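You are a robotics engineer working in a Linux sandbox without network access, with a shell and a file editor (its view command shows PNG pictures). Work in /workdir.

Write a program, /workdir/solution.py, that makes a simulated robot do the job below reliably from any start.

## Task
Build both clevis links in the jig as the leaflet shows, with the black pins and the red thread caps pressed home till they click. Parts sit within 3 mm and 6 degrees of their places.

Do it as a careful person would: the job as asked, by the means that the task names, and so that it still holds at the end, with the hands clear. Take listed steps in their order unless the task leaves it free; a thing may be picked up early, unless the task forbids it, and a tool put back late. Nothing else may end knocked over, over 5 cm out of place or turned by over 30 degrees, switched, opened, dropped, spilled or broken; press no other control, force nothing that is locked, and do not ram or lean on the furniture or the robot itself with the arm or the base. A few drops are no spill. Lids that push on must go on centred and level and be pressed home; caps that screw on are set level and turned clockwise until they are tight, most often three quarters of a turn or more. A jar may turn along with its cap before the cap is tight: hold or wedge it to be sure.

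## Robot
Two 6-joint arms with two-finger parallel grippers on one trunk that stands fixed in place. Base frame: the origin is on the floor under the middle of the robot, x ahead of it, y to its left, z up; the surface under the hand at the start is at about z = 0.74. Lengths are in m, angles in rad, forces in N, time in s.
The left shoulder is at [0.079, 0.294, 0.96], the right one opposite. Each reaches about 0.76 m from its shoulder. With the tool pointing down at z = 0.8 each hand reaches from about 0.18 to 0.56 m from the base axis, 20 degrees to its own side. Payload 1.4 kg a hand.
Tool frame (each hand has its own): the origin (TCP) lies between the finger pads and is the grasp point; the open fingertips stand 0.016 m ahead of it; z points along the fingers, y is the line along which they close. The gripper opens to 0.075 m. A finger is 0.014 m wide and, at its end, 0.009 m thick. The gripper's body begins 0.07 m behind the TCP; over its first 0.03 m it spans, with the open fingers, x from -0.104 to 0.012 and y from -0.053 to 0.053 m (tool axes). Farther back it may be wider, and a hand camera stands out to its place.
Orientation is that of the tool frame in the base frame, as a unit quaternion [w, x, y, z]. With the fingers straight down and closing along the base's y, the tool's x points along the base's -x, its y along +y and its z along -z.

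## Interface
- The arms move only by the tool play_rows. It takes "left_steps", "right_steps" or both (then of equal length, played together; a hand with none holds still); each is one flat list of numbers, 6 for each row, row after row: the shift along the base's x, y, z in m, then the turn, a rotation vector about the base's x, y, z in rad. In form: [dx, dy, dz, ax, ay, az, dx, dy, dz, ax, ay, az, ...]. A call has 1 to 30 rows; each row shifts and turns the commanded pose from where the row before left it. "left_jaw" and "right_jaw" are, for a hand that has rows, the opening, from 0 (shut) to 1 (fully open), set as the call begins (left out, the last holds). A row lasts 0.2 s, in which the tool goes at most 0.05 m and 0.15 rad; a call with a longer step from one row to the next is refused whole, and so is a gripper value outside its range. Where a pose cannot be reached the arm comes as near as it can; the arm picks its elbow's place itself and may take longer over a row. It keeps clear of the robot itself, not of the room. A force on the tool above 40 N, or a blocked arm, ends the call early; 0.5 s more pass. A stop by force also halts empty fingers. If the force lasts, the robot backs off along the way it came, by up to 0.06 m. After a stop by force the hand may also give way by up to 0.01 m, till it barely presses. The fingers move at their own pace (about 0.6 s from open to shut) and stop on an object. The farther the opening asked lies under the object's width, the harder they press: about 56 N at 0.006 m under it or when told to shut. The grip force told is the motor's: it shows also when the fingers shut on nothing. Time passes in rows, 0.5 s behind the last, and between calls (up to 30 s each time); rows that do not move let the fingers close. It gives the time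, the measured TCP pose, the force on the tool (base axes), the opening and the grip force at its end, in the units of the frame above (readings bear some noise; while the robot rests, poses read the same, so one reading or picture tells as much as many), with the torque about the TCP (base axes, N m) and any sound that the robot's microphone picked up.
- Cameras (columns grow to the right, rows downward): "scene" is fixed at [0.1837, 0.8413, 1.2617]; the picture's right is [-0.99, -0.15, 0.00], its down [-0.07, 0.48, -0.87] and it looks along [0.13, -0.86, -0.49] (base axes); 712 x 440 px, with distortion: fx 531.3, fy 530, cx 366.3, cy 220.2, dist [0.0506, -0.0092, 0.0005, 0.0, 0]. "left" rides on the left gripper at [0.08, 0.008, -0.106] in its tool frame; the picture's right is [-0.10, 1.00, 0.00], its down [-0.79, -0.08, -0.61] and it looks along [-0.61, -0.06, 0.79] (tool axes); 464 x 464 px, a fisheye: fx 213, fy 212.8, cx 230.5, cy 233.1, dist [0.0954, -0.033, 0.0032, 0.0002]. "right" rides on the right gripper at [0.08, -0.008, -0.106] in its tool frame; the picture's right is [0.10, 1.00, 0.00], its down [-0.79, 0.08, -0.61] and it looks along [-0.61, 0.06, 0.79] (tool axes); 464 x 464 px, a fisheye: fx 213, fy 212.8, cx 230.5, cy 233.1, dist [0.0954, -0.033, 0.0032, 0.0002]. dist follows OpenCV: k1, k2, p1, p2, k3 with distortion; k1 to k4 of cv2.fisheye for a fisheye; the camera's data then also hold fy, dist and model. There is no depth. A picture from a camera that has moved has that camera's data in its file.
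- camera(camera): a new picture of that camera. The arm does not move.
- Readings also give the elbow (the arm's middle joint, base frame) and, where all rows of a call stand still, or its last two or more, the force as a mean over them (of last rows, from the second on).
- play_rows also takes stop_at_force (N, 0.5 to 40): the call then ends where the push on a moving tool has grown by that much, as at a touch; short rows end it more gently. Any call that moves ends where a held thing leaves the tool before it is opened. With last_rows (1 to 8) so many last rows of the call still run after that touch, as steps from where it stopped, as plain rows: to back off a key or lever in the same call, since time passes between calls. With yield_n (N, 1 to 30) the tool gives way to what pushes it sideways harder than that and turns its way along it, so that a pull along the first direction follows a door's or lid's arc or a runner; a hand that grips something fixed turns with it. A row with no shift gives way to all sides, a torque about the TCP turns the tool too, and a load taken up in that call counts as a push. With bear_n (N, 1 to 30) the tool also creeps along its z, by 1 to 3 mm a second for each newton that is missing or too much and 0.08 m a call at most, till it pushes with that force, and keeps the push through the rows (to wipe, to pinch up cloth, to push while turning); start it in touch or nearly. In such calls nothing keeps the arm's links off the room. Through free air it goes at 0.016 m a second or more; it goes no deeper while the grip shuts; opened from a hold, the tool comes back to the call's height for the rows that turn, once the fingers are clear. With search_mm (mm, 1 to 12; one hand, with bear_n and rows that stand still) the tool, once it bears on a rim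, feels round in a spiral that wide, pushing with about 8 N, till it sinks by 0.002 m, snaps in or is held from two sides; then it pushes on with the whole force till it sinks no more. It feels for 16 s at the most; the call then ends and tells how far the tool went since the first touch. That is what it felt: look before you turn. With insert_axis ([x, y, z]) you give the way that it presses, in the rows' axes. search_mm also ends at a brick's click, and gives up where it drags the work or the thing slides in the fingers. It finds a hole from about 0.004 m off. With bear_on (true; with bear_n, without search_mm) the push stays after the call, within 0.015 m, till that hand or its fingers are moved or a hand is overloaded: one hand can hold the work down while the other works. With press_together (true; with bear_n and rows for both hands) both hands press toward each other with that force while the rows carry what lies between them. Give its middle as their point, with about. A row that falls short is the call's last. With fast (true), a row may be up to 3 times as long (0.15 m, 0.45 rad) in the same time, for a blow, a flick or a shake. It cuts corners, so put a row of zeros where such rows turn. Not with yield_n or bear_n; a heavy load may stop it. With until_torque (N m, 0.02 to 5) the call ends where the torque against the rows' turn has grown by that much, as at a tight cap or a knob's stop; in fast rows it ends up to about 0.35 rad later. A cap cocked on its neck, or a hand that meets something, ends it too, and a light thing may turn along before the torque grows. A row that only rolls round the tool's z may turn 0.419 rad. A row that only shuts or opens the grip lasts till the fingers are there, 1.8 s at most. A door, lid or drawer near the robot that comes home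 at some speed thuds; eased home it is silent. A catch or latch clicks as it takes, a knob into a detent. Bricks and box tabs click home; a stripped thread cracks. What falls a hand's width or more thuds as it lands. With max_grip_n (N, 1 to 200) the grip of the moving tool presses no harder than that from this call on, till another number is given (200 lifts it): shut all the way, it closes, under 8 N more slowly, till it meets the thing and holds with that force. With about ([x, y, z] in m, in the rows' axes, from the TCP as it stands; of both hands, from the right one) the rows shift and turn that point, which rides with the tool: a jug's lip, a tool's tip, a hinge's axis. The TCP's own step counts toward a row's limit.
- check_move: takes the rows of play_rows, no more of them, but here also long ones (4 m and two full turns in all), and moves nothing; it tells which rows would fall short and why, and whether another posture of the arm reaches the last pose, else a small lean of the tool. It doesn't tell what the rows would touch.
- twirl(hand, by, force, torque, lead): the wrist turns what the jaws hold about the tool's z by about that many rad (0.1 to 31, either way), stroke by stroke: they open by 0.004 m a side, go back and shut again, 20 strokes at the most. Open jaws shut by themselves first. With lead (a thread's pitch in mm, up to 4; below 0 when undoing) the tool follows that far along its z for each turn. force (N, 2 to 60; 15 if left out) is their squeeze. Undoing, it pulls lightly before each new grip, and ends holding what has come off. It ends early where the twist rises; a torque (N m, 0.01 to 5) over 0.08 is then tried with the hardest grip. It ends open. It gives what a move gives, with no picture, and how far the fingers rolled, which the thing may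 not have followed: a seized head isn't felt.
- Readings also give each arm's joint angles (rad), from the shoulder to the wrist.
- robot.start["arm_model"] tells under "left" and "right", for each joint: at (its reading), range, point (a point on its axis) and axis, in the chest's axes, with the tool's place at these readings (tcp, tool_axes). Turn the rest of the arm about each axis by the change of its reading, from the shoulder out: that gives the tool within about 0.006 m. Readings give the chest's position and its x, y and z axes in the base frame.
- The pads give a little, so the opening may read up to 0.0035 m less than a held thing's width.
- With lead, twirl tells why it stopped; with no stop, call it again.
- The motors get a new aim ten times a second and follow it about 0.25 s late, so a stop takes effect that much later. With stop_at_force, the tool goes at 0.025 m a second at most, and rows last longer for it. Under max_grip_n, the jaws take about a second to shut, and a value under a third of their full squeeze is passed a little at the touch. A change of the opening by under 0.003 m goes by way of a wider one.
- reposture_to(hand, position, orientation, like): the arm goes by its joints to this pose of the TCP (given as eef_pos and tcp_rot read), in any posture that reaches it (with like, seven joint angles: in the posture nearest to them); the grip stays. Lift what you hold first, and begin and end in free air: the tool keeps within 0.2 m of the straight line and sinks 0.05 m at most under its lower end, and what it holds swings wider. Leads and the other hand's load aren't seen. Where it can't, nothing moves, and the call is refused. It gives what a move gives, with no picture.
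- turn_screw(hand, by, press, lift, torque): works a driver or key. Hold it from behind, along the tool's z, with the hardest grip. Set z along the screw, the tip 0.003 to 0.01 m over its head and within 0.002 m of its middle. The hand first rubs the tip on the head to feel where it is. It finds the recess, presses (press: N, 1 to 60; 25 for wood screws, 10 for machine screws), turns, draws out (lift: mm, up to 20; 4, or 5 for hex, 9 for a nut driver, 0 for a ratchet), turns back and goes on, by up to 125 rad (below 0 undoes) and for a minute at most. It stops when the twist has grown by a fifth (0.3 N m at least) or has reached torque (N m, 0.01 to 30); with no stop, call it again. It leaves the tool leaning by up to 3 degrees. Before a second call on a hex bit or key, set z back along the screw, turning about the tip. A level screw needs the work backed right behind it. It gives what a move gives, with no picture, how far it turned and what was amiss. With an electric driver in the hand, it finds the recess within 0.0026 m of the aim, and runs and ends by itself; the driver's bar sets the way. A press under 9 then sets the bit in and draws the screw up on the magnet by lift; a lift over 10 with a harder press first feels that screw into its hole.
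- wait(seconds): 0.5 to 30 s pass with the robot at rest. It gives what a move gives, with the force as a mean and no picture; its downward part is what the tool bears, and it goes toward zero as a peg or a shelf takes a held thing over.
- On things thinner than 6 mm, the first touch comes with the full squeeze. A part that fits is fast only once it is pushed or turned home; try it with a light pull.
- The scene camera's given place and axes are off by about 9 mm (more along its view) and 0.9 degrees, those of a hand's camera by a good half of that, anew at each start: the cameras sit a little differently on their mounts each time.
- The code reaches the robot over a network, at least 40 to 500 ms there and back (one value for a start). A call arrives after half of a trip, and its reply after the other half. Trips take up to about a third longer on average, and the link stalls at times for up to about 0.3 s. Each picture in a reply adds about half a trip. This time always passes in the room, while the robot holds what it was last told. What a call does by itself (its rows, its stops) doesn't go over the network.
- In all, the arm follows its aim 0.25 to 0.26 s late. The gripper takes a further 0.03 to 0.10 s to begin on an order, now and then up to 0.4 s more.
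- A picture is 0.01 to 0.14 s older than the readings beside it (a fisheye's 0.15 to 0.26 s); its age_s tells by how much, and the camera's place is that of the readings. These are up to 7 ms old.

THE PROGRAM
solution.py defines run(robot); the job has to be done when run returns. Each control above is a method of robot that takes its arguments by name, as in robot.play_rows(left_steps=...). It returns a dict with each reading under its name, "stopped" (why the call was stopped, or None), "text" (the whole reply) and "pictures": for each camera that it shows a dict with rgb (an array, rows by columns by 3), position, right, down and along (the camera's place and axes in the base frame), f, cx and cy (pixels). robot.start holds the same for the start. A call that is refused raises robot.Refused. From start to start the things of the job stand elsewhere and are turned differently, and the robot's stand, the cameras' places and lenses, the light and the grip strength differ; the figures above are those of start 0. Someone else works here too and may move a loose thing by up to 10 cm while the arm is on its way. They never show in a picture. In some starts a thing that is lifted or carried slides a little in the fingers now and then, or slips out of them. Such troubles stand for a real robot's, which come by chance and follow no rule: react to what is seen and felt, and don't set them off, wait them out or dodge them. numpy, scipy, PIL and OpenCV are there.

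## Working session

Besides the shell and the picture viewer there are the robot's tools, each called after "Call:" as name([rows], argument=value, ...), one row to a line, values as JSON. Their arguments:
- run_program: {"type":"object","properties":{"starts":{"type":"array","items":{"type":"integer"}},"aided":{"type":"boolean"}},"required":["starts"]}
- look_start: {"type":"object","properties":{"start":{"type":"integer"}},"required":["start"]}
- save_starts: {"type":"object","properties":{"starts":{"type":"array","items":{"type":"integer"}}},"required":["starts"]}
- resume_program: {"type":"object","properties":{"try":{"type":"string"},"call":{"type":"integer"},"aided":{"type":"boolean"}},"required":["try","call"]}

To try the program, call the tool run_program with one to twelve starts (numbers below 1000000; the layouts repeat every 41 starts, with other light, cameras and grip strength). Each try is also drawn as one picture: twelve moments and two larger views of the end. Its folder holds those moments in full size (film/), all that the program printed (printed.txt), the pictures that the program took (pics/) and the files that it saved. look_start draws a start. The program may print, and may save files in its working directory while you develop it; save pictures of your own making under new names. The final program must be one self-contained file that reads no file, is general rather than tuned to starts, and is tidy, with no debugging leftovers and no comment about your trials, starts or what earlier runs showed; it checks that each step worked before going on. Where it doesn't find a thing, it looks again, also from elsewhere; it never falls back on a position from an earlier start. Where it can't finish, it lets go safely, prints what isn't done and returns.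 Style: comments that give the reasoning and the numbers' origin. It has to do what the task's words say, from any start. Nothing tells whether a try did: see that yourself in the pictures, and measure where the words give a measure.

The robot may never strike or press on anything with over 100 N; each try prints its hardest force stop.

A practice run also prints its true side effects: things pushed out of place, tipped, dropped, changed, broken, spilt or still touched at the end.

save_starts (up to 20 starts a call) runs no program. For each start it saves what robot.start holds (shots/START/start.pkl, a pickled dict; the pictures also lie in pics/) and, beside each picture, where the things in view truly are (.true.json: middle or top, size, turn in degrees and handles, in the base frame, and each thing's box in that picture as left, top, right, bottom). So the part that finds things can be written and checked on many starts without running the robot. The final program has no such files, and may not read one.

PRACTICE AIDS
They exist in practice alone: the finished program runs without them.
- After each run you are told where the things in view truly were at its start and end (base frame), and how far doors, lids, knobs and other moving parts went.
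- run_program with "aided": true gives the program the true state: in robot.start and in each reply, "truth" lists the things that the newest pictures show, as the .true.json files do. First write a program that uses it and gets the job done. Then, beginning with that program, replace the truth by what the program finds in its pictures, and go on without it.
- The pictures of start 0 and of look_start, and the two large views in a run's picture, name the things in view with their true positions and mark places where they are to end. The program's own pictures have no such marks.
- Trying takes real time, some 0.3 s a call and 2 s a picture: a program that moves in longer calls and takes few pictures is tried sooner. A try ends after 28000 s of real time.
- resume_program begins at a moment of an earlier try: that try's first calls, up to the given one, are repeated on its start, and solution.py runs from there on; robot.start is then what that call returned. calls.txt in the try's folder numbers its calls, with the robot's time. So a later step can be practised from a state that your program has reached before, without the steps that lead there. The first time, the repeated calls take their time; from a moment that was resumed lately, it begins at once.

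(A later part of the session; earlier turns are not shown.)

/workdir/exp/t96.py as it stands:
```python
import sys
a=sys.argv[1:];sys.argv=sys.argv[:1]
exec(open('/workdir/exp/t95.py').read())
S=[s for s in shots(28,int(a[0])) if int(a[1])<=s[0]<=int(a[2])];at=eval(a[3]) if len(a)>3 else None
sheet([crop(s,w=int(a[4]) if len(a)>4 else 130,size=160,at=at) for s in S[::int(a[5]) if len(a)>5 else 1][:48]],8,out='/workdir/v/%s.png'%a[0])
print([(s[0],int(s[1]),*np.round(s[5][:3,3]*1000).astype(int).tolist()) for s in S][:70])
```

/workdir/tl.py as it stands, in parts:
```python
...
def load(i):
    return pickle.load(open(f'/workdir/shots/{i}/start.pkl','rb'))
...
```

View /workdir/v/a.png

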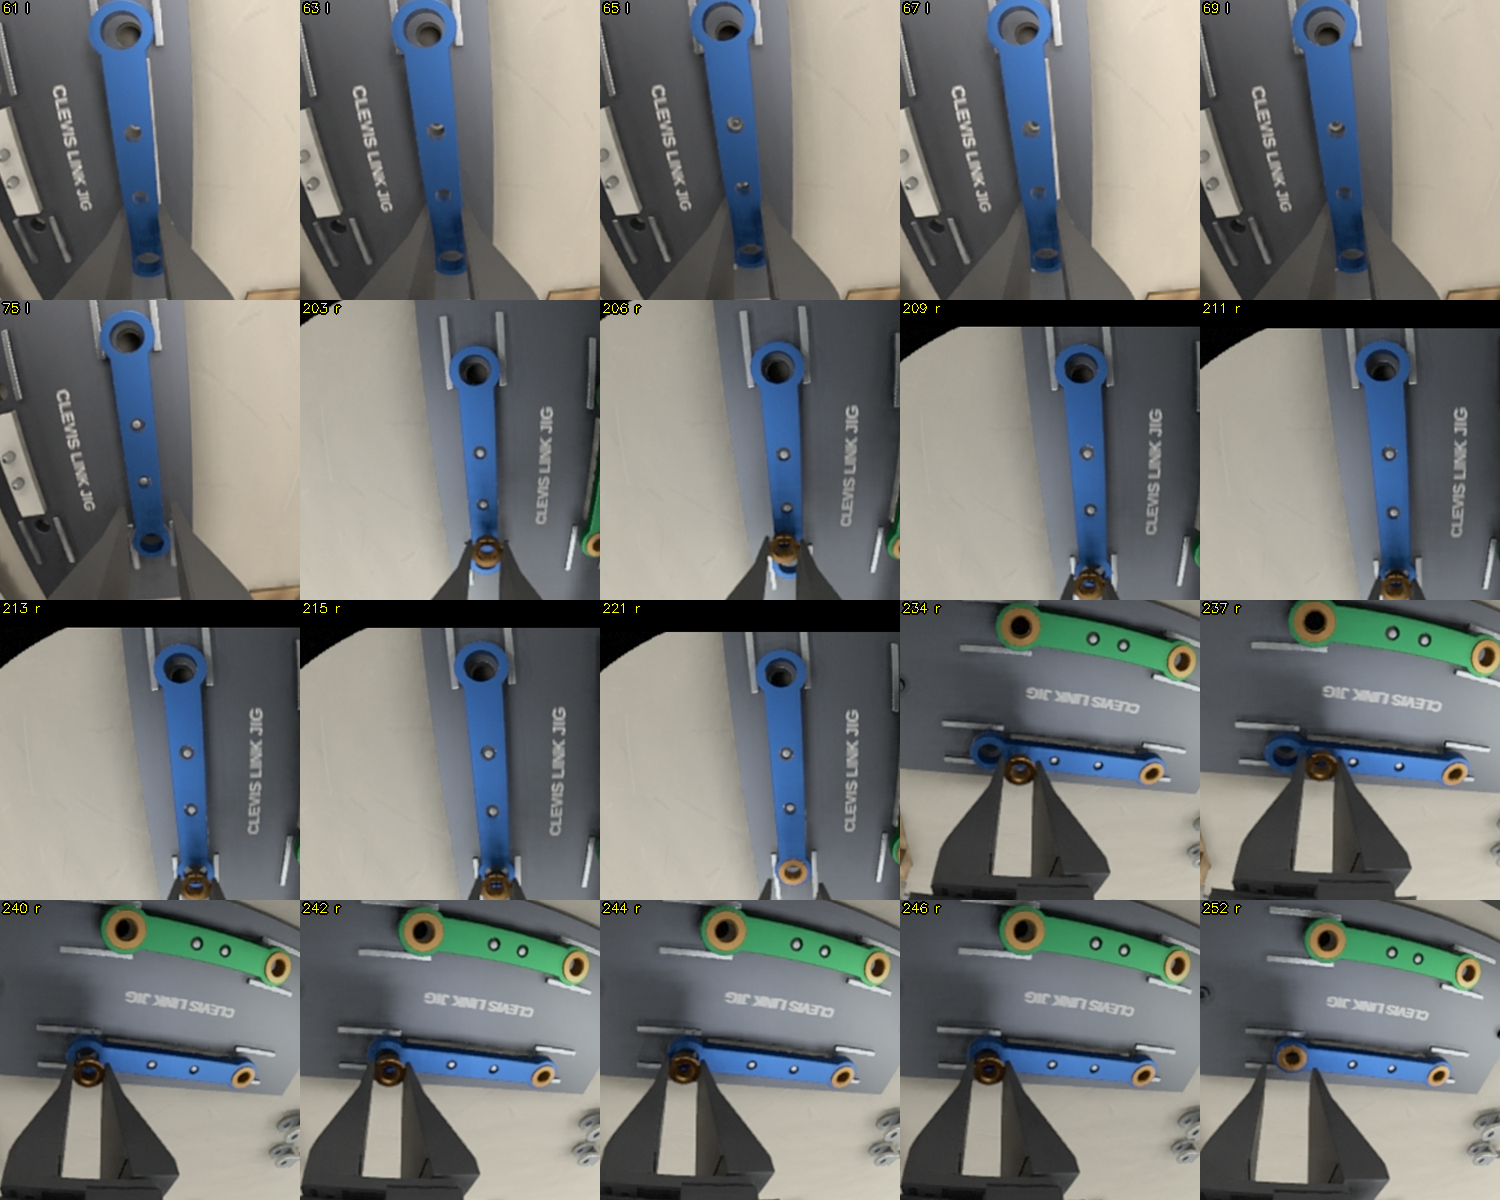

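View /workdir/v/b.png

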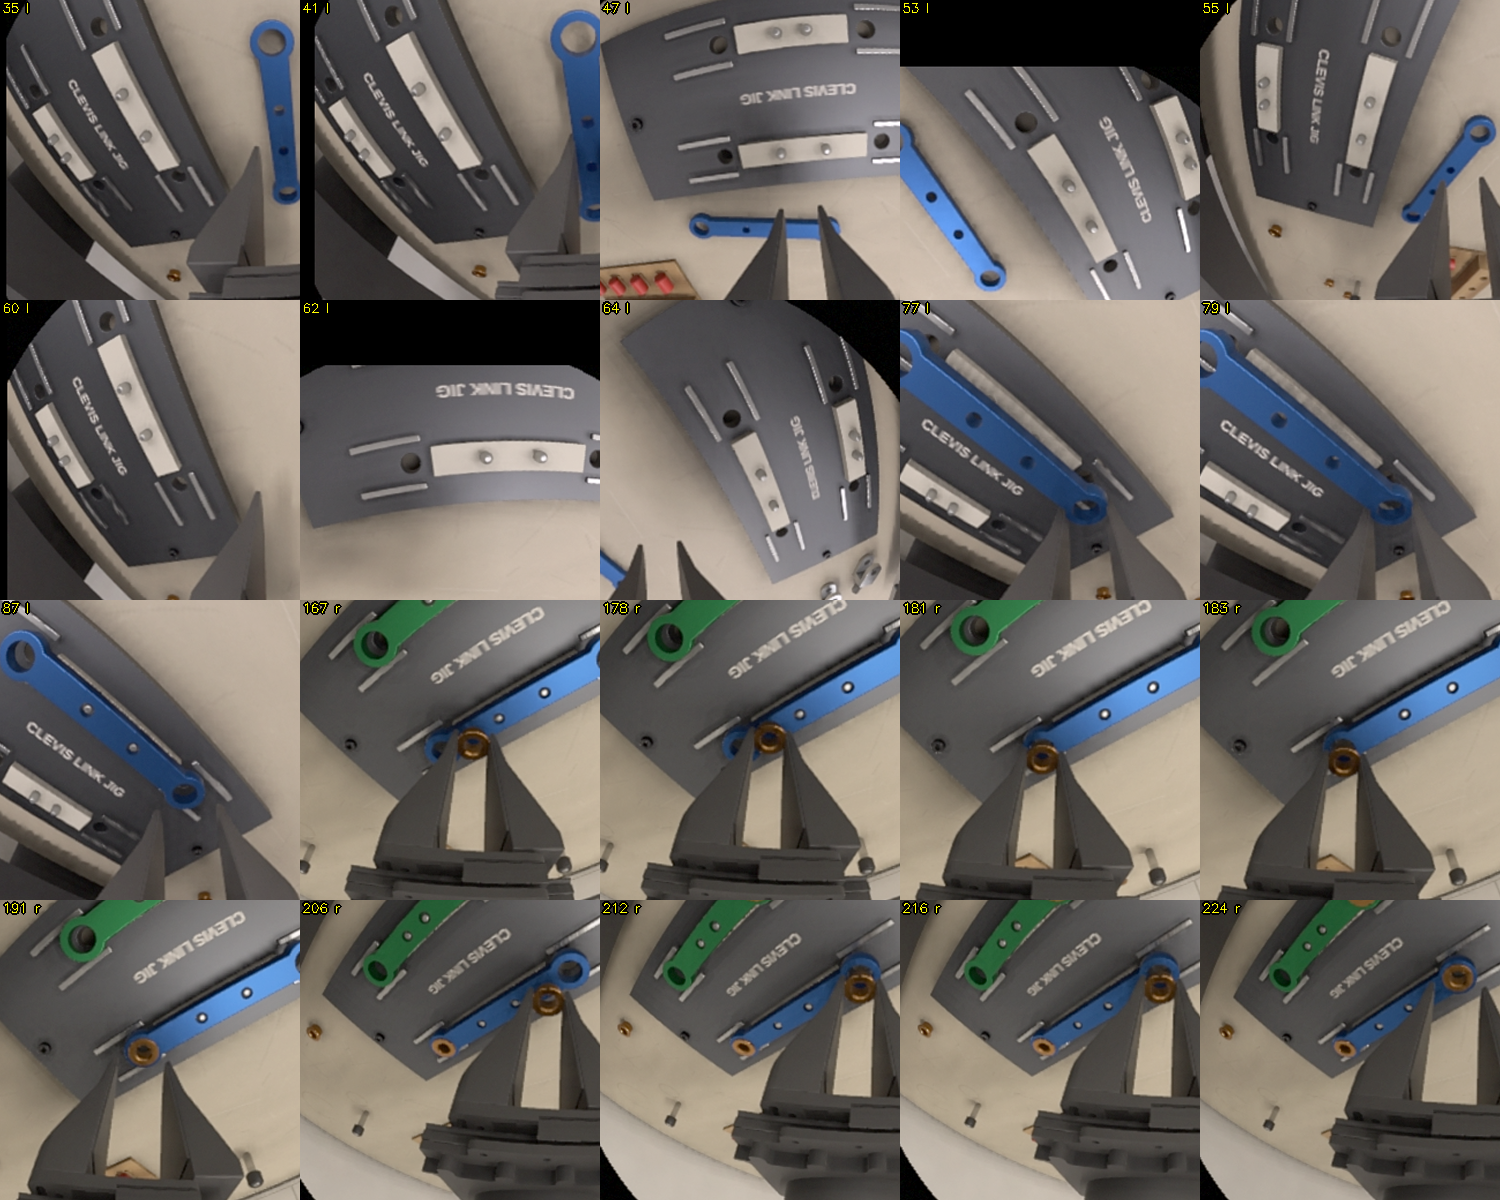

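```bash
cd /workdir; export OMP_NUM_THREADS=1; cat dev.py | head -40; cat exp/t38.py; cat exp/rec.py | head -60; ls runs/025_start82 runs/025_start120; ./lg 25 82 | grep -n -i "pin\|snap" | head -30
```

```text
import json,pickle,glob,sys,os,time
for _f in sorted(glob.glob('/workdir/src/[1-8]*.py')): exec(compile(open(_f).read(),_f,'exec'))
np.set_printoptions(precision=2,suppress=True,linewidth=170)
def load(i): return pickle.load(open(f'/workdir/shots/{i}/start.pkl','rb'))
def truth(i):
    out=[]
    for c in ('scene','left','right'):
        for t in json.load(open(f'/workdir/shots/{i}/pics/000_{c}.true.json'))['things']:
            if not any(t['name']==o['name'] and t['centre']==o['centre'] for o in out): out.append(t)
    return out
def sheet(ims,cols,out='/workdir/v/a.png',scale=1,labels=None):
    ims=[np.clip(i,0,255).astype(np.uint8) for i in ims]
    ims=[np.dstack([i]*3) if i.ndim==2 else i for i in ims]
    ims=[cv2.resize(i,None,fx=scale,fy=scale,interpolation=cv2.INTER_CUBIC if scale>1 else cv2.INTER_AREA) if scale!=1 else i.copy() for i in ims]
    H=max(i.shape[0] for i in ims);W=max(i.shape[1] for i in ims)
    ims=[cv2.copyMakeBorder(i,0,H-i.shape[0],0,W-i.shape[1],cv2.BORDER_CONSTANT) for i in ims]
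    if labels is not None:
        for i,l in zip(ims,labels): cv2.putText(i,str(l),(3,14),0,.45,(0,0,0),3);cv2.putText(i,str(l),(3,14),0,.45,(255,255,0),1)
    while len(ims)%cols: ims.append(np.zeros_like(ims[0]))
    cv2.imwrite(out,np.vstack([np.hstack(ims[i:i+cols]) for i in range(0,len(ims),cols)])[:,:,::-1])
def rundir(n): return glob.glob(f'/workdir/runs/{n:03d}_*')[0]
def runlog(n): return pickle.load(open(rundir(n)+'/log.pkl','rb'))
def gam(im,g=.7): return (255*(np.clip(im,0,255)/255.)**g).astype(np.uint8)
def overlay(v,items,scale=3,crop=None,g=.7):
    if crop is None: crop=(0,0,464,464)
    x,y,w,h=crop
    M=np.array([[scale,0,(.5-x)*scale-.5],[0,scale,(.5-y)*scale-.5]],float)
    im=cv2.warpAffine(gam(v.rgb,g),M,(int(w*scale),int(h*scale)),flags=cv2.INTER_CUBIC)
    for uv,col in items:
        for p in uv: cv2.circle(im,tuple(np.round((M@np.r_[p,1])*16).astype(int)),12,col,-1,cv2.LINE_AA,4)
    return im
def show(v,shape,T,size=300,screens=(),pad=1.4,col=(255,0,255),extra=()):
    uv=Outline(v,shape,T,screens).uv
    if len(uv)==0: uv=v.project(T[:3,3])[None]
    c=(uv.min(0)+uv.max(0))/2;w=max(np.ptp(uv,axis=0).max()*pad,30)
    return overlay(v,[(uv,col)]+list(extra),size/w,(c[0]-w/2,c[1]-w/2,w,w))
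def q2R(q): return Rotation.from_quat([q[1],q[2],q[3],q[0]]).as_matrix()
def toolT(d,h): return pose(d[h+'_eef_pos'],q2R(d[h+'_tcp_rot']))
def fmt(x): return np.r_[x[:3]*1000,np.degrees(x[3:])]
def pics(n,start):
# last true poses of the parts on the jig, against their places
exec(open('/workdir/exp/t26.py').read().split("if __name__")[0])
for st in sys.argv[2:]:
    R=Run(int(sys.argv[1]),int(st));J=jig_true(R);last=R.pics[max(R.pics)]['truth'];out=[]
    for t in last:
        k=kindof(t)
        if not k: continue
        c=np.array(t['centre']);opts=[]
        for s in seats_of(k):
            T=J@seat_pose(*s);p=centre(k,T) if k!='cap' else act(T,(0,0,.0025));opts.append((np.linalg.norm(c-p),s,(c-p)/MM))
        d,s,e=min(opts,key=lambda o:o[0]);yaw=(t['yaw']+0)%180-90 if k in('fork','blue','green') else 0
        if d>.0018 or abs(yaw)>2.5: out.append('%s%s%+d %s %d'%(k[:2],s[1][0],s[2],e.round().astype(int) if d<.03 else 'away',yaw))
    print(st,len(last),' | '.join(o for o in out if 'away' not in o),'away',sum('away' in o for o in out))
import pickle,time,traceback
np.set_printoptions(precision=2,suppress=True,linewidth=200)
def fmt(x): return np.r_[x[:3]*1000,np.degrees(x[3:])]
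def ypr(T):
    R=T[:3,:3];y=R[:,1];yaw=np.arctan2(-y[0],y[1]);M=rot(2,-yaw)@R;roll=np.arctan2(M[2,1],M[1,1]);M=rot(0,-roll)@M
    return '%d/%d/%d'%tuple(np.round(np.degrees([yaw,roll,np.arctan2(M[0,2],-M[2,2])])))
REC=[None];LOG=[];KEPT=[]
def say(*a):
    r=REC[0];line='%4d %4.0f '%(r.calls,r.last.get('time',0))+' '.join(('%.2f'%x if isinstance(x,float) else ' '.join(str(x).split())) for x in a)
    with open('log.txt','a') as f: f.write(line+'\n')
    if a[0] in('MOVE','NO MOVE') and JOB:
        W=JOB[0].station.world;SNAP.append(dict(call=r.calls,x=W.calibration.x.copy(),loose=[(p.kind,p.T.copy(),p.failures) for p in W.loose],seated={k:p.T.copy() for k,p in W.seated.items()}))
    if a[0] in('TROUBLE','TROUBLE again','STUCK','NO MOVE'): BAD.append(a[0]+' '+str(a[1])[:50])
    if a[0] in('MOVE','NO MOVE','search') and (len(BAD)>LIMIT[0] or r.last.get('time',0)>LIMIT[1]): raise Abort()
class Abort(Exception): pass
JOB=[];SNAP=[];BAD=[];LIMIT=[99,1e9]
def keep(view,shape,T,tag,screens=()):
    name=[k for k,s in dict(SHAPES,jig=JIG,rack=RACK).items() if s is shape][0]
    KEPT.append(dict(call=REC[0].pics[-1]['call'],tag=tag,name=name,T=T,cam=view.T,tool=view.tool,uv=Outline(view,shape,T,[*view.screens,*screens]).uv.astype(np.float32)))
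class Rec:
    def __init__(s,r): s.r=r;s.start=r.start;s.pics=[];s.tag='';s.last=r.start;s.calls=0;s.Refused=r.Refused;s.texts=[];REC[0]=s;s.keys=set(r.start)
    def play_rows(s,**k):
        s.calls+=1;s.last=r=s.r.play_rows(**k);s.texts.append((s.calls,s.tag,k,r['text']))
        extra=[l for l in r['text'].split('\n') if not l.startswith(('time','left_','right_','chest','left joints','right joints','stops so far'))]
        if extra: say('   TEXT',extra)
        return r
    def check_move(s,**k): s.calls+=1;return s.r.check_move(**k)
    def camera(s,camera):
        s.calls+=1;r=s.r.camera(camera=camera);p=dict(r['pictures'][camera]);p.pop('rgb')
        s.pics.append(dict(call=s.calls,pic=p,hand=camera,tag=s.tag,truth=r.get('truth'),read={k:v for k,v in s.last.items() if k not in('pictures','truth','text')}));return r
def dump(job=None):
    r=REC[0];pickle.dump(dict(pics=r.pics,texts=r.texts,kept=KEPT,truth=r.start.get('truth'),snap=SNAP,world=job and job.station.world and {k:job.station.world.__dict__[k] for k in('rack','table')},calibration=job and job.station.calibration.__dict__,colour=job and {h:a.table_colour for h,a in job.station.arms.items()}),open('log.pkl','wb'))
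runs/025_start120:
calls.txt
film
film.png
log.pkl
log.txt
pics
printed.txt
solution.py

runs/025_start82:
calls.txt
film
film.png
log.pkl
log.txt
pics
printed.txt
solution.py
11:  30   44 spot pin [472. 58. 775.] c0.71 m1.00 s0.80 False
12:  30   44 spot pin [ 316. -228. 775.] c0.70 m0.96 s0.79 False
13:  30   44 spot pin [550. -72. 775.] c0.56 m0.88 s0.59 False
14:  30   44 spot pin [188. 300. 775.] c0.43 m0.55 s0.38 False
15:  30   44 spot pin [494. 190. 775.] c0.38 m0.58 s0.45 False
16:  30   44 spot pin [ 584. -206. 750.] c0.77 m0.99 s0.67 False
25:  30   44 found ['blue', 'green', 'bush', 'bush', 'bush', 'bush', 'fork', 'fork', 'fork', 'fork', 'pin', 'pin', 'pin', 'pin', 'cap', 'cap', 'cap', 'ca
28:  32   74 spot pin [360.26 -0.98 775. ] c0.30 m0.46 s0.46 False
37:  53  108 spot pin [500.28 226.85 775. ] c0.43 m0.56 s0.43 False
95: 230  407 spot pin [290.36 375.72 775. ] c0.49 m0.56 s0.38 False
96: 230  407 spot pin [298.36 357.72 775. ] c0.41 m0.51 s0.43 False
97: 230  407 spot pin [300.36 379.72 750. ] c0.50 m0.59 s0.38 False
98: 230  407 spot pin [226.36 337.72 750. ] c0.39 m0.56 s0.39 False
140: 335  612 spot pin [178.66 346.95 775. ] c0.44 m0.55 s0.44 False
141: 335  612 spot pin [190.66 346.95 750. ] c0.41 m0.48 s0.29 False
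145: 354  644 spot pin [384. 299.32 775. ] c0.32 m0.62 s0.31 False
159: 386  704 MOVE ('pin', 'green', -1) left cost 0.3 w17 [0.47 0.06 0.76] 70/0/-10  direct
169: 411  749 TEXT ['heard: snap']
170: 411  749 press 5 [ 0.67 1.19 -0.98 0.34 -0.37 0.18] ['snap']
171: 414  753 HOME ('pin', 'green', -1)
172: 414  753 MOVE ('pin', 'green', 1) left cost 1.6 w17 [ 0.58 -0.06 0.75] 13/-10/41  direct
175: 417  758 spot pin [559.19 -41.92 775. ] c0.83 m0.95 s0.69 False
185: 445  808 TEXT ['heard: snap']
186: 445  808 press 5 [ 0.92 -0.08 -0.72 -0.02 -0.03 0.16] ['snap']
187: 448  812 HOME ('pin', 'green', 1)
188: 448  812 MOVE ('pin', 'blue', -1) right cost 0.3 w17 [ 0.32 -0.23 0.76] -60/0/0  direct
200: 477  862 TEXT ['heard: snap']
201: 477  862 press 5 [-0.69 -1.79 -1.33 -0.24 -0.12 0.07] ['snap']
202: 480  866 HOME ('pin', 'blue', -1)
203: 480  866 MOVE ('pin', 'blue', 1) right cost 1.3 w17 [ 0.6 -0.2 0.75] 4/0/36  direct
```

```bash
cd /workdir; cat > exp/t98.py <<'E'
import pickle,glob,re,json
for d in sorted(glob.glob('/workdir/runs/02[0-7]_start*')):
    try:
        L=open(d+'/log.txt').read()
        class U(pickle.Unpickler):
            def find_class(s,m,n):
                try: return super().find_class(m,n)
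                except Exception: return type(n,(),{})
        R=U(open(d+'/log.pkl','rb')).load()
    except Exception as e: continue
    order=''.join(m[0][0]+('+' if m[1]=='1' else '-')+' ' for m in re.findall(r"HOME \('pin', '(\w+)', (-?1)\)",L))
    if not order: continue
    last={}
    first={t['name']:t for t in (R['truth'] or [])}
    for p in R['pics']:
        for t in p['truth'] or []:
            if 'bar' in t['name']: last[t['name']]=t
    b=last.get('blue link bar');g=last.get('green link bar')
    print(d[-12:],order,'| blue',b and (b['centre'],b['yaw'],b['tilt']),'green',g and (g['yaw'],g['tilt']),'pinpush',len(re.findall(r"press (6|12|20) ",L)),'stuck',L.count('STUCK'))
E
python3 exp/t98.py; python3 - <<'E'
import json
for s in (0,38):
    print(s,[(t['name'],t['centre'],t['yaw']) for t in json.load(open(f'/workdir/shots/{s}/pics/000_scene.true.json'))['things'] if 'bar' in t['name']])
E
```

```text
s/020_start0 b+ b- g- g+  | blue ([0.347, 0.094, 0.752], 96.0, 90) green (-90.0, 0) pinpush 0 stuck 0
/020_start11 b+ b- g+ g-  | blue ([0.285, 0.05, 0.763], -90.0, 0) green (90.0, 0) pinpush 2 stuck 0
/020_start14 b- b+ g+ g-  | blue ([0.285, 0.05, 0.763], -90.0, 0) green (90.0, 0) pinpush 1 stuck 0
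/020_start18 g- b- g+  | blue ([0.382, -0.024, 0.756], -41.0, 9) green (90.0, 0) pinpush 12 stuck 2
/020_start25 b- g+ b+  | blue ([0.285, 0.05, 0.763], -90.0, 0) green (-89.0, 0) pinpush 1 stuck 1
/020_start27 b- b+ g- g+  | blue ([0.285, 0.1, 0.763], -90.0, 0) green (90.0, 0) pinpush 0 stuck 0
/020_start34 g- b- b+ g+  | blue ([0.335, 0.0, 0.763], -90.0, 0) green (-90.0, 0) pinpush 0 stuck 0
/022_start41 g+ b- b+  | blue ([0.285, 0.1, 0.763], 90.0, 0) green (-91.0, 0) pinpush 2 stuck 1
/022_start45 g- g+ b- b+  | blue ([0.435, 0.05, 0.763], 90.0, 0) green (90.0, 0) pinpush 0 stuck 0
/022_start46 g+ g- b- b+  | blue ([0.435, 0.0, 0.763], -90.0, 0) green (90.0, 0) pinpush 0 stuck 0
/022_start53 g+ b- g- b+  | blue ([0.335, -0.05, 0.763], -90.0, 0) green (90.0, 0) pinpush 1 stuck 0
/022_start59 g- g+ b+  | blue ([0.335, 0.1, 0.763], 90.0, 0) green (-90.0, 0) pinpush 0 stuck 0
/022_start60 g- b+ g+ b-  | blue ([0.435, 0.0, 0.763], 90.0, 0) green (-90.0, 0) pinpush 0 stuck 0
/022_start66 g+ g-  | blue ([0.285, 0.05, 0.763], -89.0, 0) green (-90.0, 0) pinpush 4 stuck 1
025_start100 g- g+ b+ b-  | blue ([0.335, 0.1, 0.763], 90.0, 0) green (90.0, 0) pinpush 1 stuck 0
025_start107 g- g+ b- b+  | blue ([0.285, 0.05, 0.763], -90.0, 0) green (-90.0, 0) pinpush 0 stuck 0
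025_start120 g- g+ b+ b-  | blue ([0.285, 0.05, 0.763], 90.0, 0) green (90.0, 0) pinpush 1 stuck 0
/025_start47 g- g+ b- b+  | blue ([0.435, 0.1, 0.763], -90.0, 0) green (-90.0, 0) pinpush 1 stuck 0
/025_start58 g- g+ b- b+  | blue ([0.435, 0.05, 0.763], -90.0, 0) green (-90.0, 0) pinpush 0 stuck 0
/025_start62 g- g+ b+ b-  | blue ([0.335, 0.15, 0.763], 90.0, 0) green (-90.0, 0) pinpush 0 stuck 0
/025_start67 g+ g- b- b+  | blue ([0.335, 0.05, 0.763], -90.0, 0) green (-90.0, 0) pinpush 0 stuck 0
/025_start73 g+ g- b+ b-  | blue ([0.335, 0.0, 0.763], -90.0, 0) green (-90.0, 0) pinpush 0 stuck 0
/025_start76 g+ g- b- b+  | blue ([0.335, 0.15, 0.763], 90.0, 0) green (-90.0, 0) pinpush 0 stuck 0
/025_start82 g- g+ b- b+  | blue ([0.285, 0.1, 0.763], 90.0, 0) green (-90.0, 0) pinpush 1 stuck 0
/025_start92 g- g+ b- b+  | blue ([0.435, 0.05, 0.763], -90.0, 0) green (-90.0, 0) pinpush 2 stuck 0
/025_start96 g- g+ b- b+  | blue ([0.285, 0.05, 0.763], -90.0, 0) green (90.0, 0) pinpush 0 stuck 0
026_start124 g+ g- b- b+  | blue ([0.385, 0.0, 0.763], -90.0, 0) green (90.0, 0) pinpush 0 stuck 0
026_start126 g- g+ b- b+  | blue ([0.435, 0.05, 0.763], -90.0, 0) green (-90.0, 0) pinpush 0 stuck 0
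026_start131 g- g+ b- b+  | blue ([0.335, 0.1, 0.763], -90.0, 0) green (90.0, 0) pinpush 0 stuck 0
026_start132 g- g+ b- b+  | blue ([0.385, 0.1, 0.763], 90.0, 0) green (-90.0, 0) pinpush 1 stuck 0
026_start134 g+ g- b- b+  | blue ([0.285, 0.05, 0.763], -90.0, 0) green (-90.0, 0) pinpush 0 stuck 0
026_start135 g+ b+ g-  | blue ([0.335, -0.05, 0.763], -90.0, 0) green (90.0, 0) pinpush 0 stuck 0
026_start136 g+ g- b- b+  | blue ([0.385, 0.05, 0.763], -90.0, 0) green (90.0, 0) pinpush 0 stuck 0
026_start139 g- g+ b+ b-  | blue ([0.385, 0.0, 0.763], -90.0, 0) green (90.0, 0) pinpush 0 stuck 0
026_start143 b- b+  | blue ([0.435, 0.05, 0.763], -90.0, 0) green (82.0, 180) pinpush 0 stuck 0
026_start150 g+ g- b+ b-  | blue ([0.285, 0.1, 0.763], -90.0, 0) green (-90.0, 0) pinpush 2 stuck 1
026_start157 g+ g- b+ b-  | blue ([0.335, 0.0, 0.763], -90.0, 0) green (-90.0, 0) pinpush 0 stuck 1
027_start159 g+ g- b- b+  | blue ([0.335, 0.05, 0.763], 90.0, 0) green (90.0, 0) pinpush 0 stuck 0
027_start162 g+ g- b- b+  | blue ([0.385, 0.05, 0.763], 90.0, 0) green (-90.0, 0) pinpush 0 stuck 0
027_start166 g+  | blue ([-0.002, 0.499, 0.005], 40.0, 180) green (-90.0, 0) pinpush 0 stuck 0
027_start168 g+ b- g- b+  | blue ([0.435, 0.05, 0.763], 90.0, 0) green (90.0, 0) pinpush 0 stuck 3
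027_start169 g- g+ b- b+  | blue ([0.435, 0.0, 0.763], -90.0, 0) green (90.0, 0) pinpush 0 stuck 0
027_start171 g- b- b+ g+  | blue ([0.385, 0.0, 0.763], -90.0, 0) green (90.0, 0) pinpush 0 stuck 0
027_start179 g- g+ b- b+  | blue ([0.385, 0.0, 0.763], -90.0, 0) green (-90.0, 0) pinpush 0 stuck 0
027_start184 g- g+ b+ b-  | blue ([0.435, 0.05, 0.763], -90.0, 0) green (90.0, 0) pinpush 0 stuck 0
027_start187 g+ g- b- b+  | blue ([0.385, 0.15, 0.763], 90.0, 0) green (90.0, 0) pinpush 1 stuck 0
027_start193 g+ g- b-  | blue ([0.385, 0.1, 0.763], 89.0, 0) green (90.0, 0) pinpush 1 stuck 1
027_start194 g- b- b+ g+  | blue ([0.385, 0.15, 0.763], -90.0, 0) green (-90.0, 0) pinpush 0 stuck 1
0 [('blue link bar', [0.372, 0.054, 0.745], 81.0), ('green link bar', [0.433, 0.268, 0.745], -134.0)]
38 [('blue link bar', [0.44, 0.105, 0.745], 168.0), ('green link bar', [0.498, 0.281, 0.745], -114.0)]
```

```bash
cd /workdir; grep -v "spot\|jig m\|settle" runs/022_start66/log.txt | awk '/MOVE \(.pin., .blue/{f=1} f' | cut -c1-170 | head -70; echo ......; grep -n "press \(6\|12\|20\) \|STUCK\|HOME ('pin\|MOVE ('pin" runs/020_start18/log.txt | cut -c1-150
```

```text
 484 1107 MOVE ('pin', 'blue', 1) left cost 4.0 w17 [ 0.22 -0.1 0.76] -50/-1/0 via [0.45 0. 0.76]
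 484 1107 lookout -75/0/10 parallax 38 steep 31
 486 1118 rack m1.00 l362 [ 0.93 -0.23 0.02 -0.38 -0.33 -0.08]
 486 1118 first [ 0.53 -0.67 0. 0.22 -0.85 0. ] True
 489 1124 hover [ 0.25 0.2 0.42 0.17 -0.33 -0. ] m0.96 s0.74 l154
 489 1124 hover [-0.7 0.55 -0.32 0.25 -0.03 0. ] m0.95 s0.75 l134
 493 1133 width 15.30 17.40 [ 0.75 -0. 0.65 -0. -0.11 0. ]
 495 1134 held [-0.67 -0.2 -0.82 0.13 0.51 0.01] m1.00 s0.74 l131
 497 1139 held [ 0.12 0.01 0.11 -0.05 0.2 0.02] m0.96 s0.69 l143
 502 1145 MOVE ('fork', 'green', 1) left cost 1.7 w70 [0.28 0.27 0.75] 31/-2/-22 direct
 502 1145 lookout 31/-2/-22 parallax 35 steep 29
 504 1148 first [-0.96 1.54 -0.07 0.05 0.29 -1.23] True
 507 1153 hover [-0.19 -0.16 -0.39 0.04 0.11 -0.06] m0.86 s0.55 l408
 507 1153 hover [ 0.37 -0.33 -0.79 -0.02 0.24 -0.38] m0.71 s0.63 l335
 515 1168 width 68.90 69.80 [ 0.14 0. 3.34 -0. -0.06 -0. ]
 517 1170 held [-0.87 -0.46 0.29 -1.08 0.77 0.4 ] m0.59 s0.64 l511
 517 1170 SLID? [-1.94 -1.05 1.95 -0.09 0.6 0.67] m0.59>0.61 s0.64>0.66
 519 1173 held [-0.45 0.15 -0.91 1.11 -5.11 -0.52] m0.64 s0.71 l478
 521 1176 held [ 1.07 -0.11 0.34 -0.82 5.01 0.57] m0.77 s0.71 l374
 521 1176 line_up [-1.89 -0.53 2.68] [-0.5 5.23 -0.39]
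 523 1179 held [-1.01 0.09 -0.38 0.78 -4.99 -0.51] m0.66 s0.72 l478
 523 1179 line_up [-2.01 -0.1 -0.44] [-1.35 -4.83 1.07]
 525 1182 held [ 1.01 -0.21 0.33 -0.65 5.15 0.56] m0.70 s0.63 l517
 525 1182 line_up [-2.43 -1.05 1.19] [-0.07 4.77 -0.68]
 527 1185 held [ 0.24 -0.01 -0.08 0.12 0.3 0.34] m0.73 s0.63 l513
 527 1185 line_up [-1.23 0.95 -1.18] [-0.61 0.26 -0.35]
 528 1186 advance [43 0 0] [42.02 0.93 1.81] []
 529 1188 advance [42.02 0. -2. ] [41.53 1.24 1.84] []
 532 1191 PUSH left 0/0/-25 42.02
 534 1193 SEATED m0.63 s0.48 l411 [45.48 -0.85 -0.17 -4.81 -0.12 -1.72] [0.96 0.96 1. 0.86 0.82 1.11]
 535 1193 SEATED m0.61 s0.49 l409 [45.37 -0.89 -0.21 -4.9 -0.08 -1.73] [0.95 0.93 1.02 0.87 0.86 1.1 ]
 535 1193 PUSH left 0/0/-25 42.02
 537 1196 SEATED m0.61 s0.50 l408 [45.49 -0.75 -0.28 -5.31 -0.01 -2.25] [0.97 0.97 1.01 1.03 0.91 1.11]
 538 1196 SEATED m0.59 s0.49 l410 [45.33 -0.72 -0.29 -5.11 0.1 -2.24] [0.97 1. 1.04 0.81 0.83 1.09]
 540 1200 SEATED m0.86 s0.75 l499 [54.97 -0.33 -0.2 -2.55 -0.1 -3.3 ] [1.11 1.12 1.03 0.83 0.78 1.61]
 540 1200 STUCK ('fork', 'green', 1) 54.97
 540 1200 MOVE ('fork', 'green', -1) left cost 2.5 w12 [0.41 0.17 0.75] 62/-20/9 direct
 540 1200 lookout 60/0/0 parallax 41 steep 7
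 542 1204 first [-0.14 0.25 0.38 -0.89 0.67 0.54] True
 545 1208 hover [-0.31 -0.46 -0.65 -1.32 0.94 -0.19] m0.85 s0.59 l316
 545 1208 hover [ 1.3 -1.44 -0.18 0.57 -0.76 -0.54] m0.78 s0.66 l557
 551 1219 width 10.50 11.50 [ 1.19 0. 1.44 -0. 0.06 -0. ]
 553 1220 held [-0.79 -0.17 0.24 0.05 -1.35 0.05] m0.74 s0.56 l649
 555 1227 held [ 0.59 -0.04 0.02 -0.41 0.15 0.03] m0.68 s0.49 l648
 557 1230 held [-0.2 0.06 -1.58 0.6 0.6 0.41] m0.65 s0.49 l652
 557 1230 line_up [ 0.1 0.85 -2.92] [ 0.51 -0.25 -0.67]
 559 1233 held [-0.03 -0.03 0.13 -0.14 0.88 -0.58] m0.62 s0.47 l649
 559 1233 line_up [-0.48 -0.64 -3.75] [ 1.08 -0.38 0.34]
 561 1236 held [ 0.04 -0.11 -1.01 0.36 -0.02 0.46] m0.75 s0.51 l654
 561 1236 line_up [-0.78 -0.1 -0.95] [-0.16 0.16 -0.83]
 562 1238 advance [43 0 0] [43.39 0.2 0.86] []
 563 1240 advance [28 0 0] [28.36 -0.07 -0.03] []
 564 1241 advance [28.36 0. -2. ] [28.95 -0.81 -0.25] []
 567 1244 PUSH left 0/0/-25 28.36
 569 1250 SEATED m0.70 s0.70 l430 [29.2 -0.71 -0.14 -1.43 0.48 -3.13] [1.16 1.16 1.07 1.4 ]
 578 1270 press 2 [ 0.82 -0.37 0.03 -0. 0.23 0.06] []
 579 1271 felt 1.72
 581 1272 SEATED m0.78 s0.73 l421 [-0.97 -0.66 -0.01 -1.28 0.21 -1.03] [1.5 1.5 1.04 1.02]
 581 1272 HOME ('fork', 'green', -1)
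 581 1272 MOVE ('fork', 'blue', 1) left cost 3.7 w70 [0.21 0.15 0.76] -3/0/-22 via [0.41 0.2 0.75]
 581 1272 lookout -3/0/-22 parallax 35 steep 29
 583 1292 first [-0.52 0.87 1.3 -0.55 3.11 -0.32] True
 586 1298 hover [ 0.13 0.03 0.23 -0. 0.05 -0. ] m0.87 s0.55 l470
 586 1298 hover [-1.11 -0.75 0.36 -0.08 -0.06 -0.03] m0.91 s0.68 l333
 596 1318 width 69.10 69.80 [-1.37 0. 3.73 -0. -0.4 -0. ]
 598 1320 held [-0.58 0.08 1.23 -1.01 -0.05 -0.23] m0.78 s0.62 l499
 600 1324 held [-0.61 -0.32 0.72 0.77 0.5 -0.16] m0.66 s0.60 l494
 605 1330 MOVE ('fork', 'green', 1) left cost 2.5 w12 [0.38 0.27 0.75] -67/-20/12 direct
 605 1330 lookout -67/-20/12 parallax 42 steep 21
 607 1336 first [-0.02 -0.15 0.14 -0.2 -0.57 -0.82] True
......
340: 349  632 MOVE ('pin', 'green', -1) left cost 0.0 w17 [ 0.3 -0.05 0.76] 20/0/0 direct
370: 375  676 HOME ('pin', 'green', -1)
371: 375  676 MOVE ('pin', 'blue', -1) left cost 0.0 w17 [0.52 0.08 0.76] -130/0/0 direct
416: 409  734 HOME ('pin', 'blue', -1)
417: 409  734 MOVE ('pin', 'green', 1) right cost 0.4 w17 [ 0.55 -0.11 0.76] 130/0/-10 direct
462: 443  798 HOME ('pin', 'green', 1)
463: 443  798 MOVE ('pin', 'blue', 1) right cost 4.1 w17 [ 0.64 -0.15 0.76] 50/0/30 direct
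514: 486  875 MOVE ('pin', 'blue', 1) right cost 2.4 w17 [ 0.66 -0.2 0.76] -110/0/-45 direct
521: 495  898 MOVE ('pin', 'blue', 1) right cost 2.2 w17 [ 0.66 -0.2 0.76] -110/0/-44 direct
559: 536  979 press 6 [-2.17 -0.81 -3.83 -0.02 0.72 -0.09] []
560: 537  981 press 12 [-2.47 -0.3 -4.62 -0.18 0.76 0.07] []
561: 538  982 press 20 [-3.23 -0.61 -5.32 -0.14 0.91 -0.09] []
569: 549 1003 press 6 [-4.43 0.05 -4.49 -0.3 1.04 0.12] []
570: 550 1004 press 12 [-4.86 -0.48 -4.99 -0.23 1.34 0.03] []
571: 551 1006 press 20 [-5.12 -0.6 -6.09 -0.2 1.49 0.03] []
577: 555 1014 STUCK ('pin', 'blue', 1) -6.97
654: 576 1099 MOVE ('pin', 'blue', 1) left cost 1.5 w17 [0.34 0.01 0.77] -40/0/0 direct
667: 581 1113 MOVE ('pin', 'blue', 1) left cost 1.3 w17 [0.34 0.01 0.78] -50/0/-1 direct
680: 585 1127 MOVE ('pin', 'blue', 1) left cost 2.3 w17 [0.34 0.01 0.77] -110/0/-10 direct
733: 631 1208 press 6 [-0.96 -0.08 6.27 0.14 0.02 0.16] []
734: 632 1210 press 12 [-1.08 -0.23 5.77 0.37 0.28 0.16] []
735: 633 1211 press 20 [-2.04 -0.24 4.88 0.4 0.43 0.16] []
742: 642 1227 press 6 [-0.36 -0.27 6.62 0.22 0.17 0.28] []
743: 643 1229 press 12 [-0.92 -0.39 6.32 0.26 0.32 0.13] []
744: 644 1230 press 20 [-2.03 -0.43 5.13 0.48 0.57 0.19] []
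754: 650 1241 STUCK ('pin', 'blue', 1) 17.48
```

```bash
cd /workdir; export OMP_NUM_THREADS=1; python3 exp/t95.py 202 900 2000; echo; awk '$1>=505 && $1<=640 {printf "%s:%s%s ", $1,$2,($4=="camera"?"C":"")}' runs/028_start202/calls.txt
```

```text
 | 432 914s l 200,189,789 1/-2/-17. | 443 938s r 239,-387,800 -54/-1/-18 | 446 944s r 248,-241,816 -54/-1/-19. | 454 959s r 208,124,838 -34/2/-21..... | 477 1000s r 317,-223,804 -4/-1/-29 | 480 1011s r 204,-330,811 -4/-2/-28. | 489 1030s r 210,-9,832 -44/0/-29..... | 512 1072s r 569,-267,826 -19/2/12 | 515 1078s r 528,-330,822 16/0/1. | 525 1101s r 278,135,837 126/-1/2............ | 586 1224s r 413,-82,824 116/-1/2 | 589 1229s r 529,-130,822 116/0/1. | 597 1246s r 281,-12,837 26/3/3........ | 649 1348s l 393,10,830 15/-2/-10 | 652 1352s l 280,-16,830 20/-2/2....... | 702 1452s r 399,-39,833 16/2/2 | 705 1458s r 280,3,832 16/0/1.......... | 762 1598s r 368,29,818 -49/1/-21 | 765 1603s r 288,113,835 -44/0/-10. | 773 1619s r 423,3,807 -44/2/-9 | 780 1630s r 509,-71,841 -4/3/12 | 783 1634s r 412,9,825 -4/2/11. | 790 1648s r 277,136,838 86/2/13........ | 838 1744s l 261,-15,847 -140/1/12 | 841 1748s l 285,109,829 -140/4/12........ | 894 1880s l 371,53,848 -30/-1/2 | 897 1884s l 275,109,828 -30/-2/12. | 909 1909s l 417,-4,804 -30/0/12 | 916 1922s l 428,148,808 50/-1/-20 | 919 1927s l 429,10,822 50/-1/-20. | 926 1943s l 277,118,828 -110/-1/-17.....

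505:1058.7 506:1060.5 507:1061.7 508:1063.1 509:1064.5 510:1067.6 511:1071.8 512:1072.1C 513:1075.6 514:1077.2 515:1077.6C 516:1079.3 517:1082.7 518:1085.9 519:1089.0 520:1092.0 521:1093.4 522:1095.0 523:1095.3C 524:1100.7 525:1101.0C 526:1103.0 527:1104.6 528:1104.9C 529:1106.8 530:1110.6 531:1110.9C 532:1114.5 533:1114.8C 534:1118.7 535:1119.0C 536:1122.8 537:1123.1C 538:1125.9 539:1127.4 540:1130.8 541:1131.1C 542:1134.8 543:1135.1C 544:1138.6 545:1138.9C 546:1142.5 547:1142.8C 548:1145.3 549:1146.8 550:1148.8 551:1150.8 552:1152.6 553:1154.4 554:1155.6 555:1157.0 556:1158.5 557:1164.3 558:1164.6C 559:1168.0 560:1171.1 561:1172.7 562:1175.7 563:1177.3 564:1180.3 565:1182.1 566:1183.9 567:1185.7 568:1187.1 569:1189.2 570:1190.5 571:1190.8C 572:1194.2 573:1197.2 574:1198.8 575:1201.8 576:1203.4 577:1206.3 578:1208.1 579:1209.9 580:1211.7 581:1213.2 582:1215.2 583:1217.5 584:1217.8C 585:1223.2 586:1223.5C 587:1226.8 588:1228.5 589:1228.8C 590:1230.5 591:1234.1 592:1237.1 593:1238.5 594:1240.2 595:1240.5C 596:1245.7 597:1246.0C 598:1247.9 599:1249.7 600:1250.0C 601:1252.0 602:1255.2 603:1255.5C 604:1259.1 605:1259.4C 606:1261.9 607:1263.5 608:1266.5 609:1266.8C 610:1270.5 611:1270.8C 612:1273.2 613:1274.4 614:1276.2 615:1278.0 616:1279.8 617:1281.7 618:1282.9 619:1284.3 620:1285.7 621:1289.3 622:1289.7C 623:1293.3 624:1296.3 625:1297.7 626:1300.5 627:1302.3 628:1304.2 629:1306.0 630:1307.4 631:1309.4 632:1310.8 633:1311.1C 634:1314.5 635:1317.5 636:1319.1 637:1322.2 638:1323.8 639:1326.6 640:1328.4 
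```

```bash
cd /workdir; export OMP_NUM_THREADS=1; cat > exp/t99.py <<'E'
import pickle,glob,re,json,numpy as np
for d in sorted(glob.glob('/workdir/runs/02[0-7]_start*')):
    try:
        L=open(d+'/log.txt').read()
        class U(pickle.Unpickler):
            def find_class(s,m,n):
                try: return super().find_class(m,n)
                except Exception: return type(n,(),{})
        R=U(open(d+'/log.pkl','rb')).load()
    except Exception as e: continue
    order=''.join(m[0][0] for m in re.findall(r"HOME \('pin', '(\w+)', (-?1)\)",L))
    out=[]
    for name in ('blue link bar','green link bar'):
        last=None
        for p in R['pics']:
            for t in p['truth'] or []:
                if t['name']==name and t['centre'][2]<.747:
                    if last and np.hypot(*(np.array(t['centre'])-last['centre'])[:2])>.008: out.append('%s@%d %d/%d'%(name[0],p['call'],1000*np.hypot(*(np.array(t['centre'])-last['centre'])[:2]),t['yaw']-last['yaw']))
                    last=t
    if out: print(d[-12:],order,out)
E
python3 exp/t99.py; python3 exp/t96.py 202 28 62 "(.45,.105,.745)" 300; for s in 200 201 203 204 206 207 208 209 210 211; do echo -n "$s "; python3 exp/t95.py $s 60 230 | cut -c1-330; done
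```

```text
/022_start41 gbb ['g@77 54/-16']
/022_start55  ['g@78 60/-260']
/022_start79  ['g@74 183/-66']
025_start120 ggbb ['g@78 239/234']
/025_start96 ggbb ['g@78 51/10']
026_start125  ['b@104 293/354', 'b@224 20/-359', 'g@227 36/5', 'g@234 49/32', 'g@238 28/-61', 'g@241 9/-19', 'g@262 194/-31']
026_start143 bb ['g@100 13/9', 'g@118 18/-29', 'g@137 30/10']
026_start150 ggbb ['g@124 87/-63']
027_start166 g ['b@166 697/214', 'g@144 12/-8', 'g@382 21/-11']
[(28, 44, 342, -40, 873), (30, 47, 311, -141, 902), (33, 83, 521, 146, 814), (36, 89, 438, 96, 791), (42, 99, 440, 101, 776), (48, 109, 409, 78, 824), (50, 117, 528, 80, 819), (53, 125, 476, 118, 790), (59, 134, 476, 117, 777), (61, 140, 280, 11, 790)]
200  | 32 73s l 428,0,821 -73/3/4 | 35 78s l 481,129,791 -73/2/2. | 43 90s l 332,32,793 -91/3/2.... | 57 112s l 481,297,814 -46/3/-9 | 60 117s l 397,381,791 -41/5/0. | 68 130s l 249,30,791 -91/3/2.... | 83 158s r 522,-419,810 -76/3/11 | 86 163s r 424,-350,795 -61/2/1. | 94 176s r 248,33,797 -41/2/-2..... | 112 203s r 573,-415,810 -1
201  | 33 75s l 521,-45,851 -93/5/42 | 36 80s l 603,35,786 -88/5/51. | 48 100s l 382,-54,797 -92/5/52.. | 59 120s r 594,-66,840 29/1/31 | 62 128s r 494,-30,792 16/1/10. | 70 141s r 299,-51,790 89/0/11..... | 86 173s r 501,-225,818 -11/0/1 | 89 177s r 383,-296,794 -11/0/0. | 97 190s r 300,-19,797 79/-1/0.... | 113 214s r 304,-419,817
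203  | 32 78s l 621,116,837 -29/1/31 | 35 84s l 600,177,789 -62/0/29. | 43 97s l 382,-10,791 -65/2/31..... | 59 124s l 513,59,812 -45/2/10 | 62 129s l 503,178,792 -44/0/-1. | 72 149s l 305,43,793 -91/3/-1... | 84 170s l 309,-32,820 -140/1/-1 | 87 174s l 440,-35,799 -140/0/-1. | 95 187s l 305,18,799 -150/0/-2..... | 114 220s r 586,-4
204  | 33 85s l 447,-60,818 -81/-3/19 | 36 90s l 508,35,787 -82/-4/19. | 44 104s l 431,9,785 -88/-4/18..... | 60 132s l 597,-11,861 -29/-1/38 | 63 143s l 598,89,782 -40/-1/27. | 73 165s l 355,8,784 -89/-3/28..... | 90 196s r 442,-300,814 -58/-3/-11 | 93 201s r 380,-200,792 -59/-3/0. | 103 222s r 358,18,797 91/0/-3.
206  | 32 73s r 374,105,814 104/-2/13 | 35 77s r 474,28,795 94/0/13. | 45 93s r 378,9,792 89/-1/12..... | 62 122s l 500,56,841 -93/1/37 | 65 134s l 577,121,779 -94/1/37. | 75 151s l 301,0,789 -90/1/37.. | 86 172s r 389,-71,816 129/-3/1 | 89 178s r 523,-94,798 129/-3/0. | 101 200s r 302,-12,797 39/2/3..... | 119 224s r 424,-65,815 19
207  | 32 80s r 298,96,848 149/0/1 | 35 84s r 383,39,825 149/0/0. | 44 106s r 408,-91,799 -71/0/0 | 52 120s l 610,99,842 -12/-2/33 | 55 126s l 495,35,797 9/-4/11. | 63 141s l 381,124,792 -86/0/11... | 75 162s l 612,256,825 -12/-1/22 | 78 167s l 517,197,791 18/-2/1. | 86 183s l 298,90,789 -87/1/1.... | 100 205s l 288,-178,824 -102/0/
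208  | 33 80s l 527,-48,838 -43/0/31 | 36 85s l 519,85,793 -57/2/11. | 44 98s l 434,79,793 -89/1/8.... | 58 120s l 601,-21,866 -43/0/41 | 61 130s l 623,40,784 -55/0/46. | 71 148s l 350,2,791 -54/0/46... | 84 178s r 312,-87,816 105/1/-9 | 87 183s r 344,-202,795 100/0/1. | 97 201s r 353,26,797 10/1/-1.... | 113 225s r 430,-13,816 50/1
209  | 32 77s r 476,67,849 86/1/38 | 35 83s r 549,-37,781 87/1/37. | 43 96s r 432,21,790 88/2/37.... | 58 122s l 645,226,836 -15/1/32 | 61 128s l 535,167,793 -2/-1/12. | 71 146s l 352,70,792 -91/1/9..... | 87 175s l 377,-44,822 44/-1/-9 | 90 184s l 291,-131,800 39/-1/0. | 98 202s l 354,70,798 -141/1/-1... | 112 227s l 397,-84,821 49
210  | 33 77s l 453,-61,827 -90/-1/22 | 36 82s l 530,59,789 -90/-1/22. | 44 93s l 434,26,793 -91/0/22..... | 59 113s l 596,14,850 -62/-1/40 | 62 118s l 617,138,783 -62/-1/40. | 70 130s l 352,26,795 -91/-2/40.. | 81 150s r 381,-384,819 -76/3/-10 | 84 154s r 354,-266,799 -70/3/-1. | 94 173s r 353,34,795 20/3/1...... | 114 202s r 458,-
211  | 32 72s l 430,22,811 -89/-2/10 | 35 76s l 505,94,789 -88/-3/21. | 45 92s l 431,71,789 -89/-2/20... | 58 114s l 553,321,814 106/2/-10 | 61 120s l 585,213,787 109/3/0. | 70 137s l 353,99,790 -89/-2/0.. | 81 157s r 589,-328,825 29/1/22 | 84 161s r 483,-297,794 -1/2/0. | 94 178s r 352,78,796 -51/0/-3...... | 114 208s r 505,-309,81
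```

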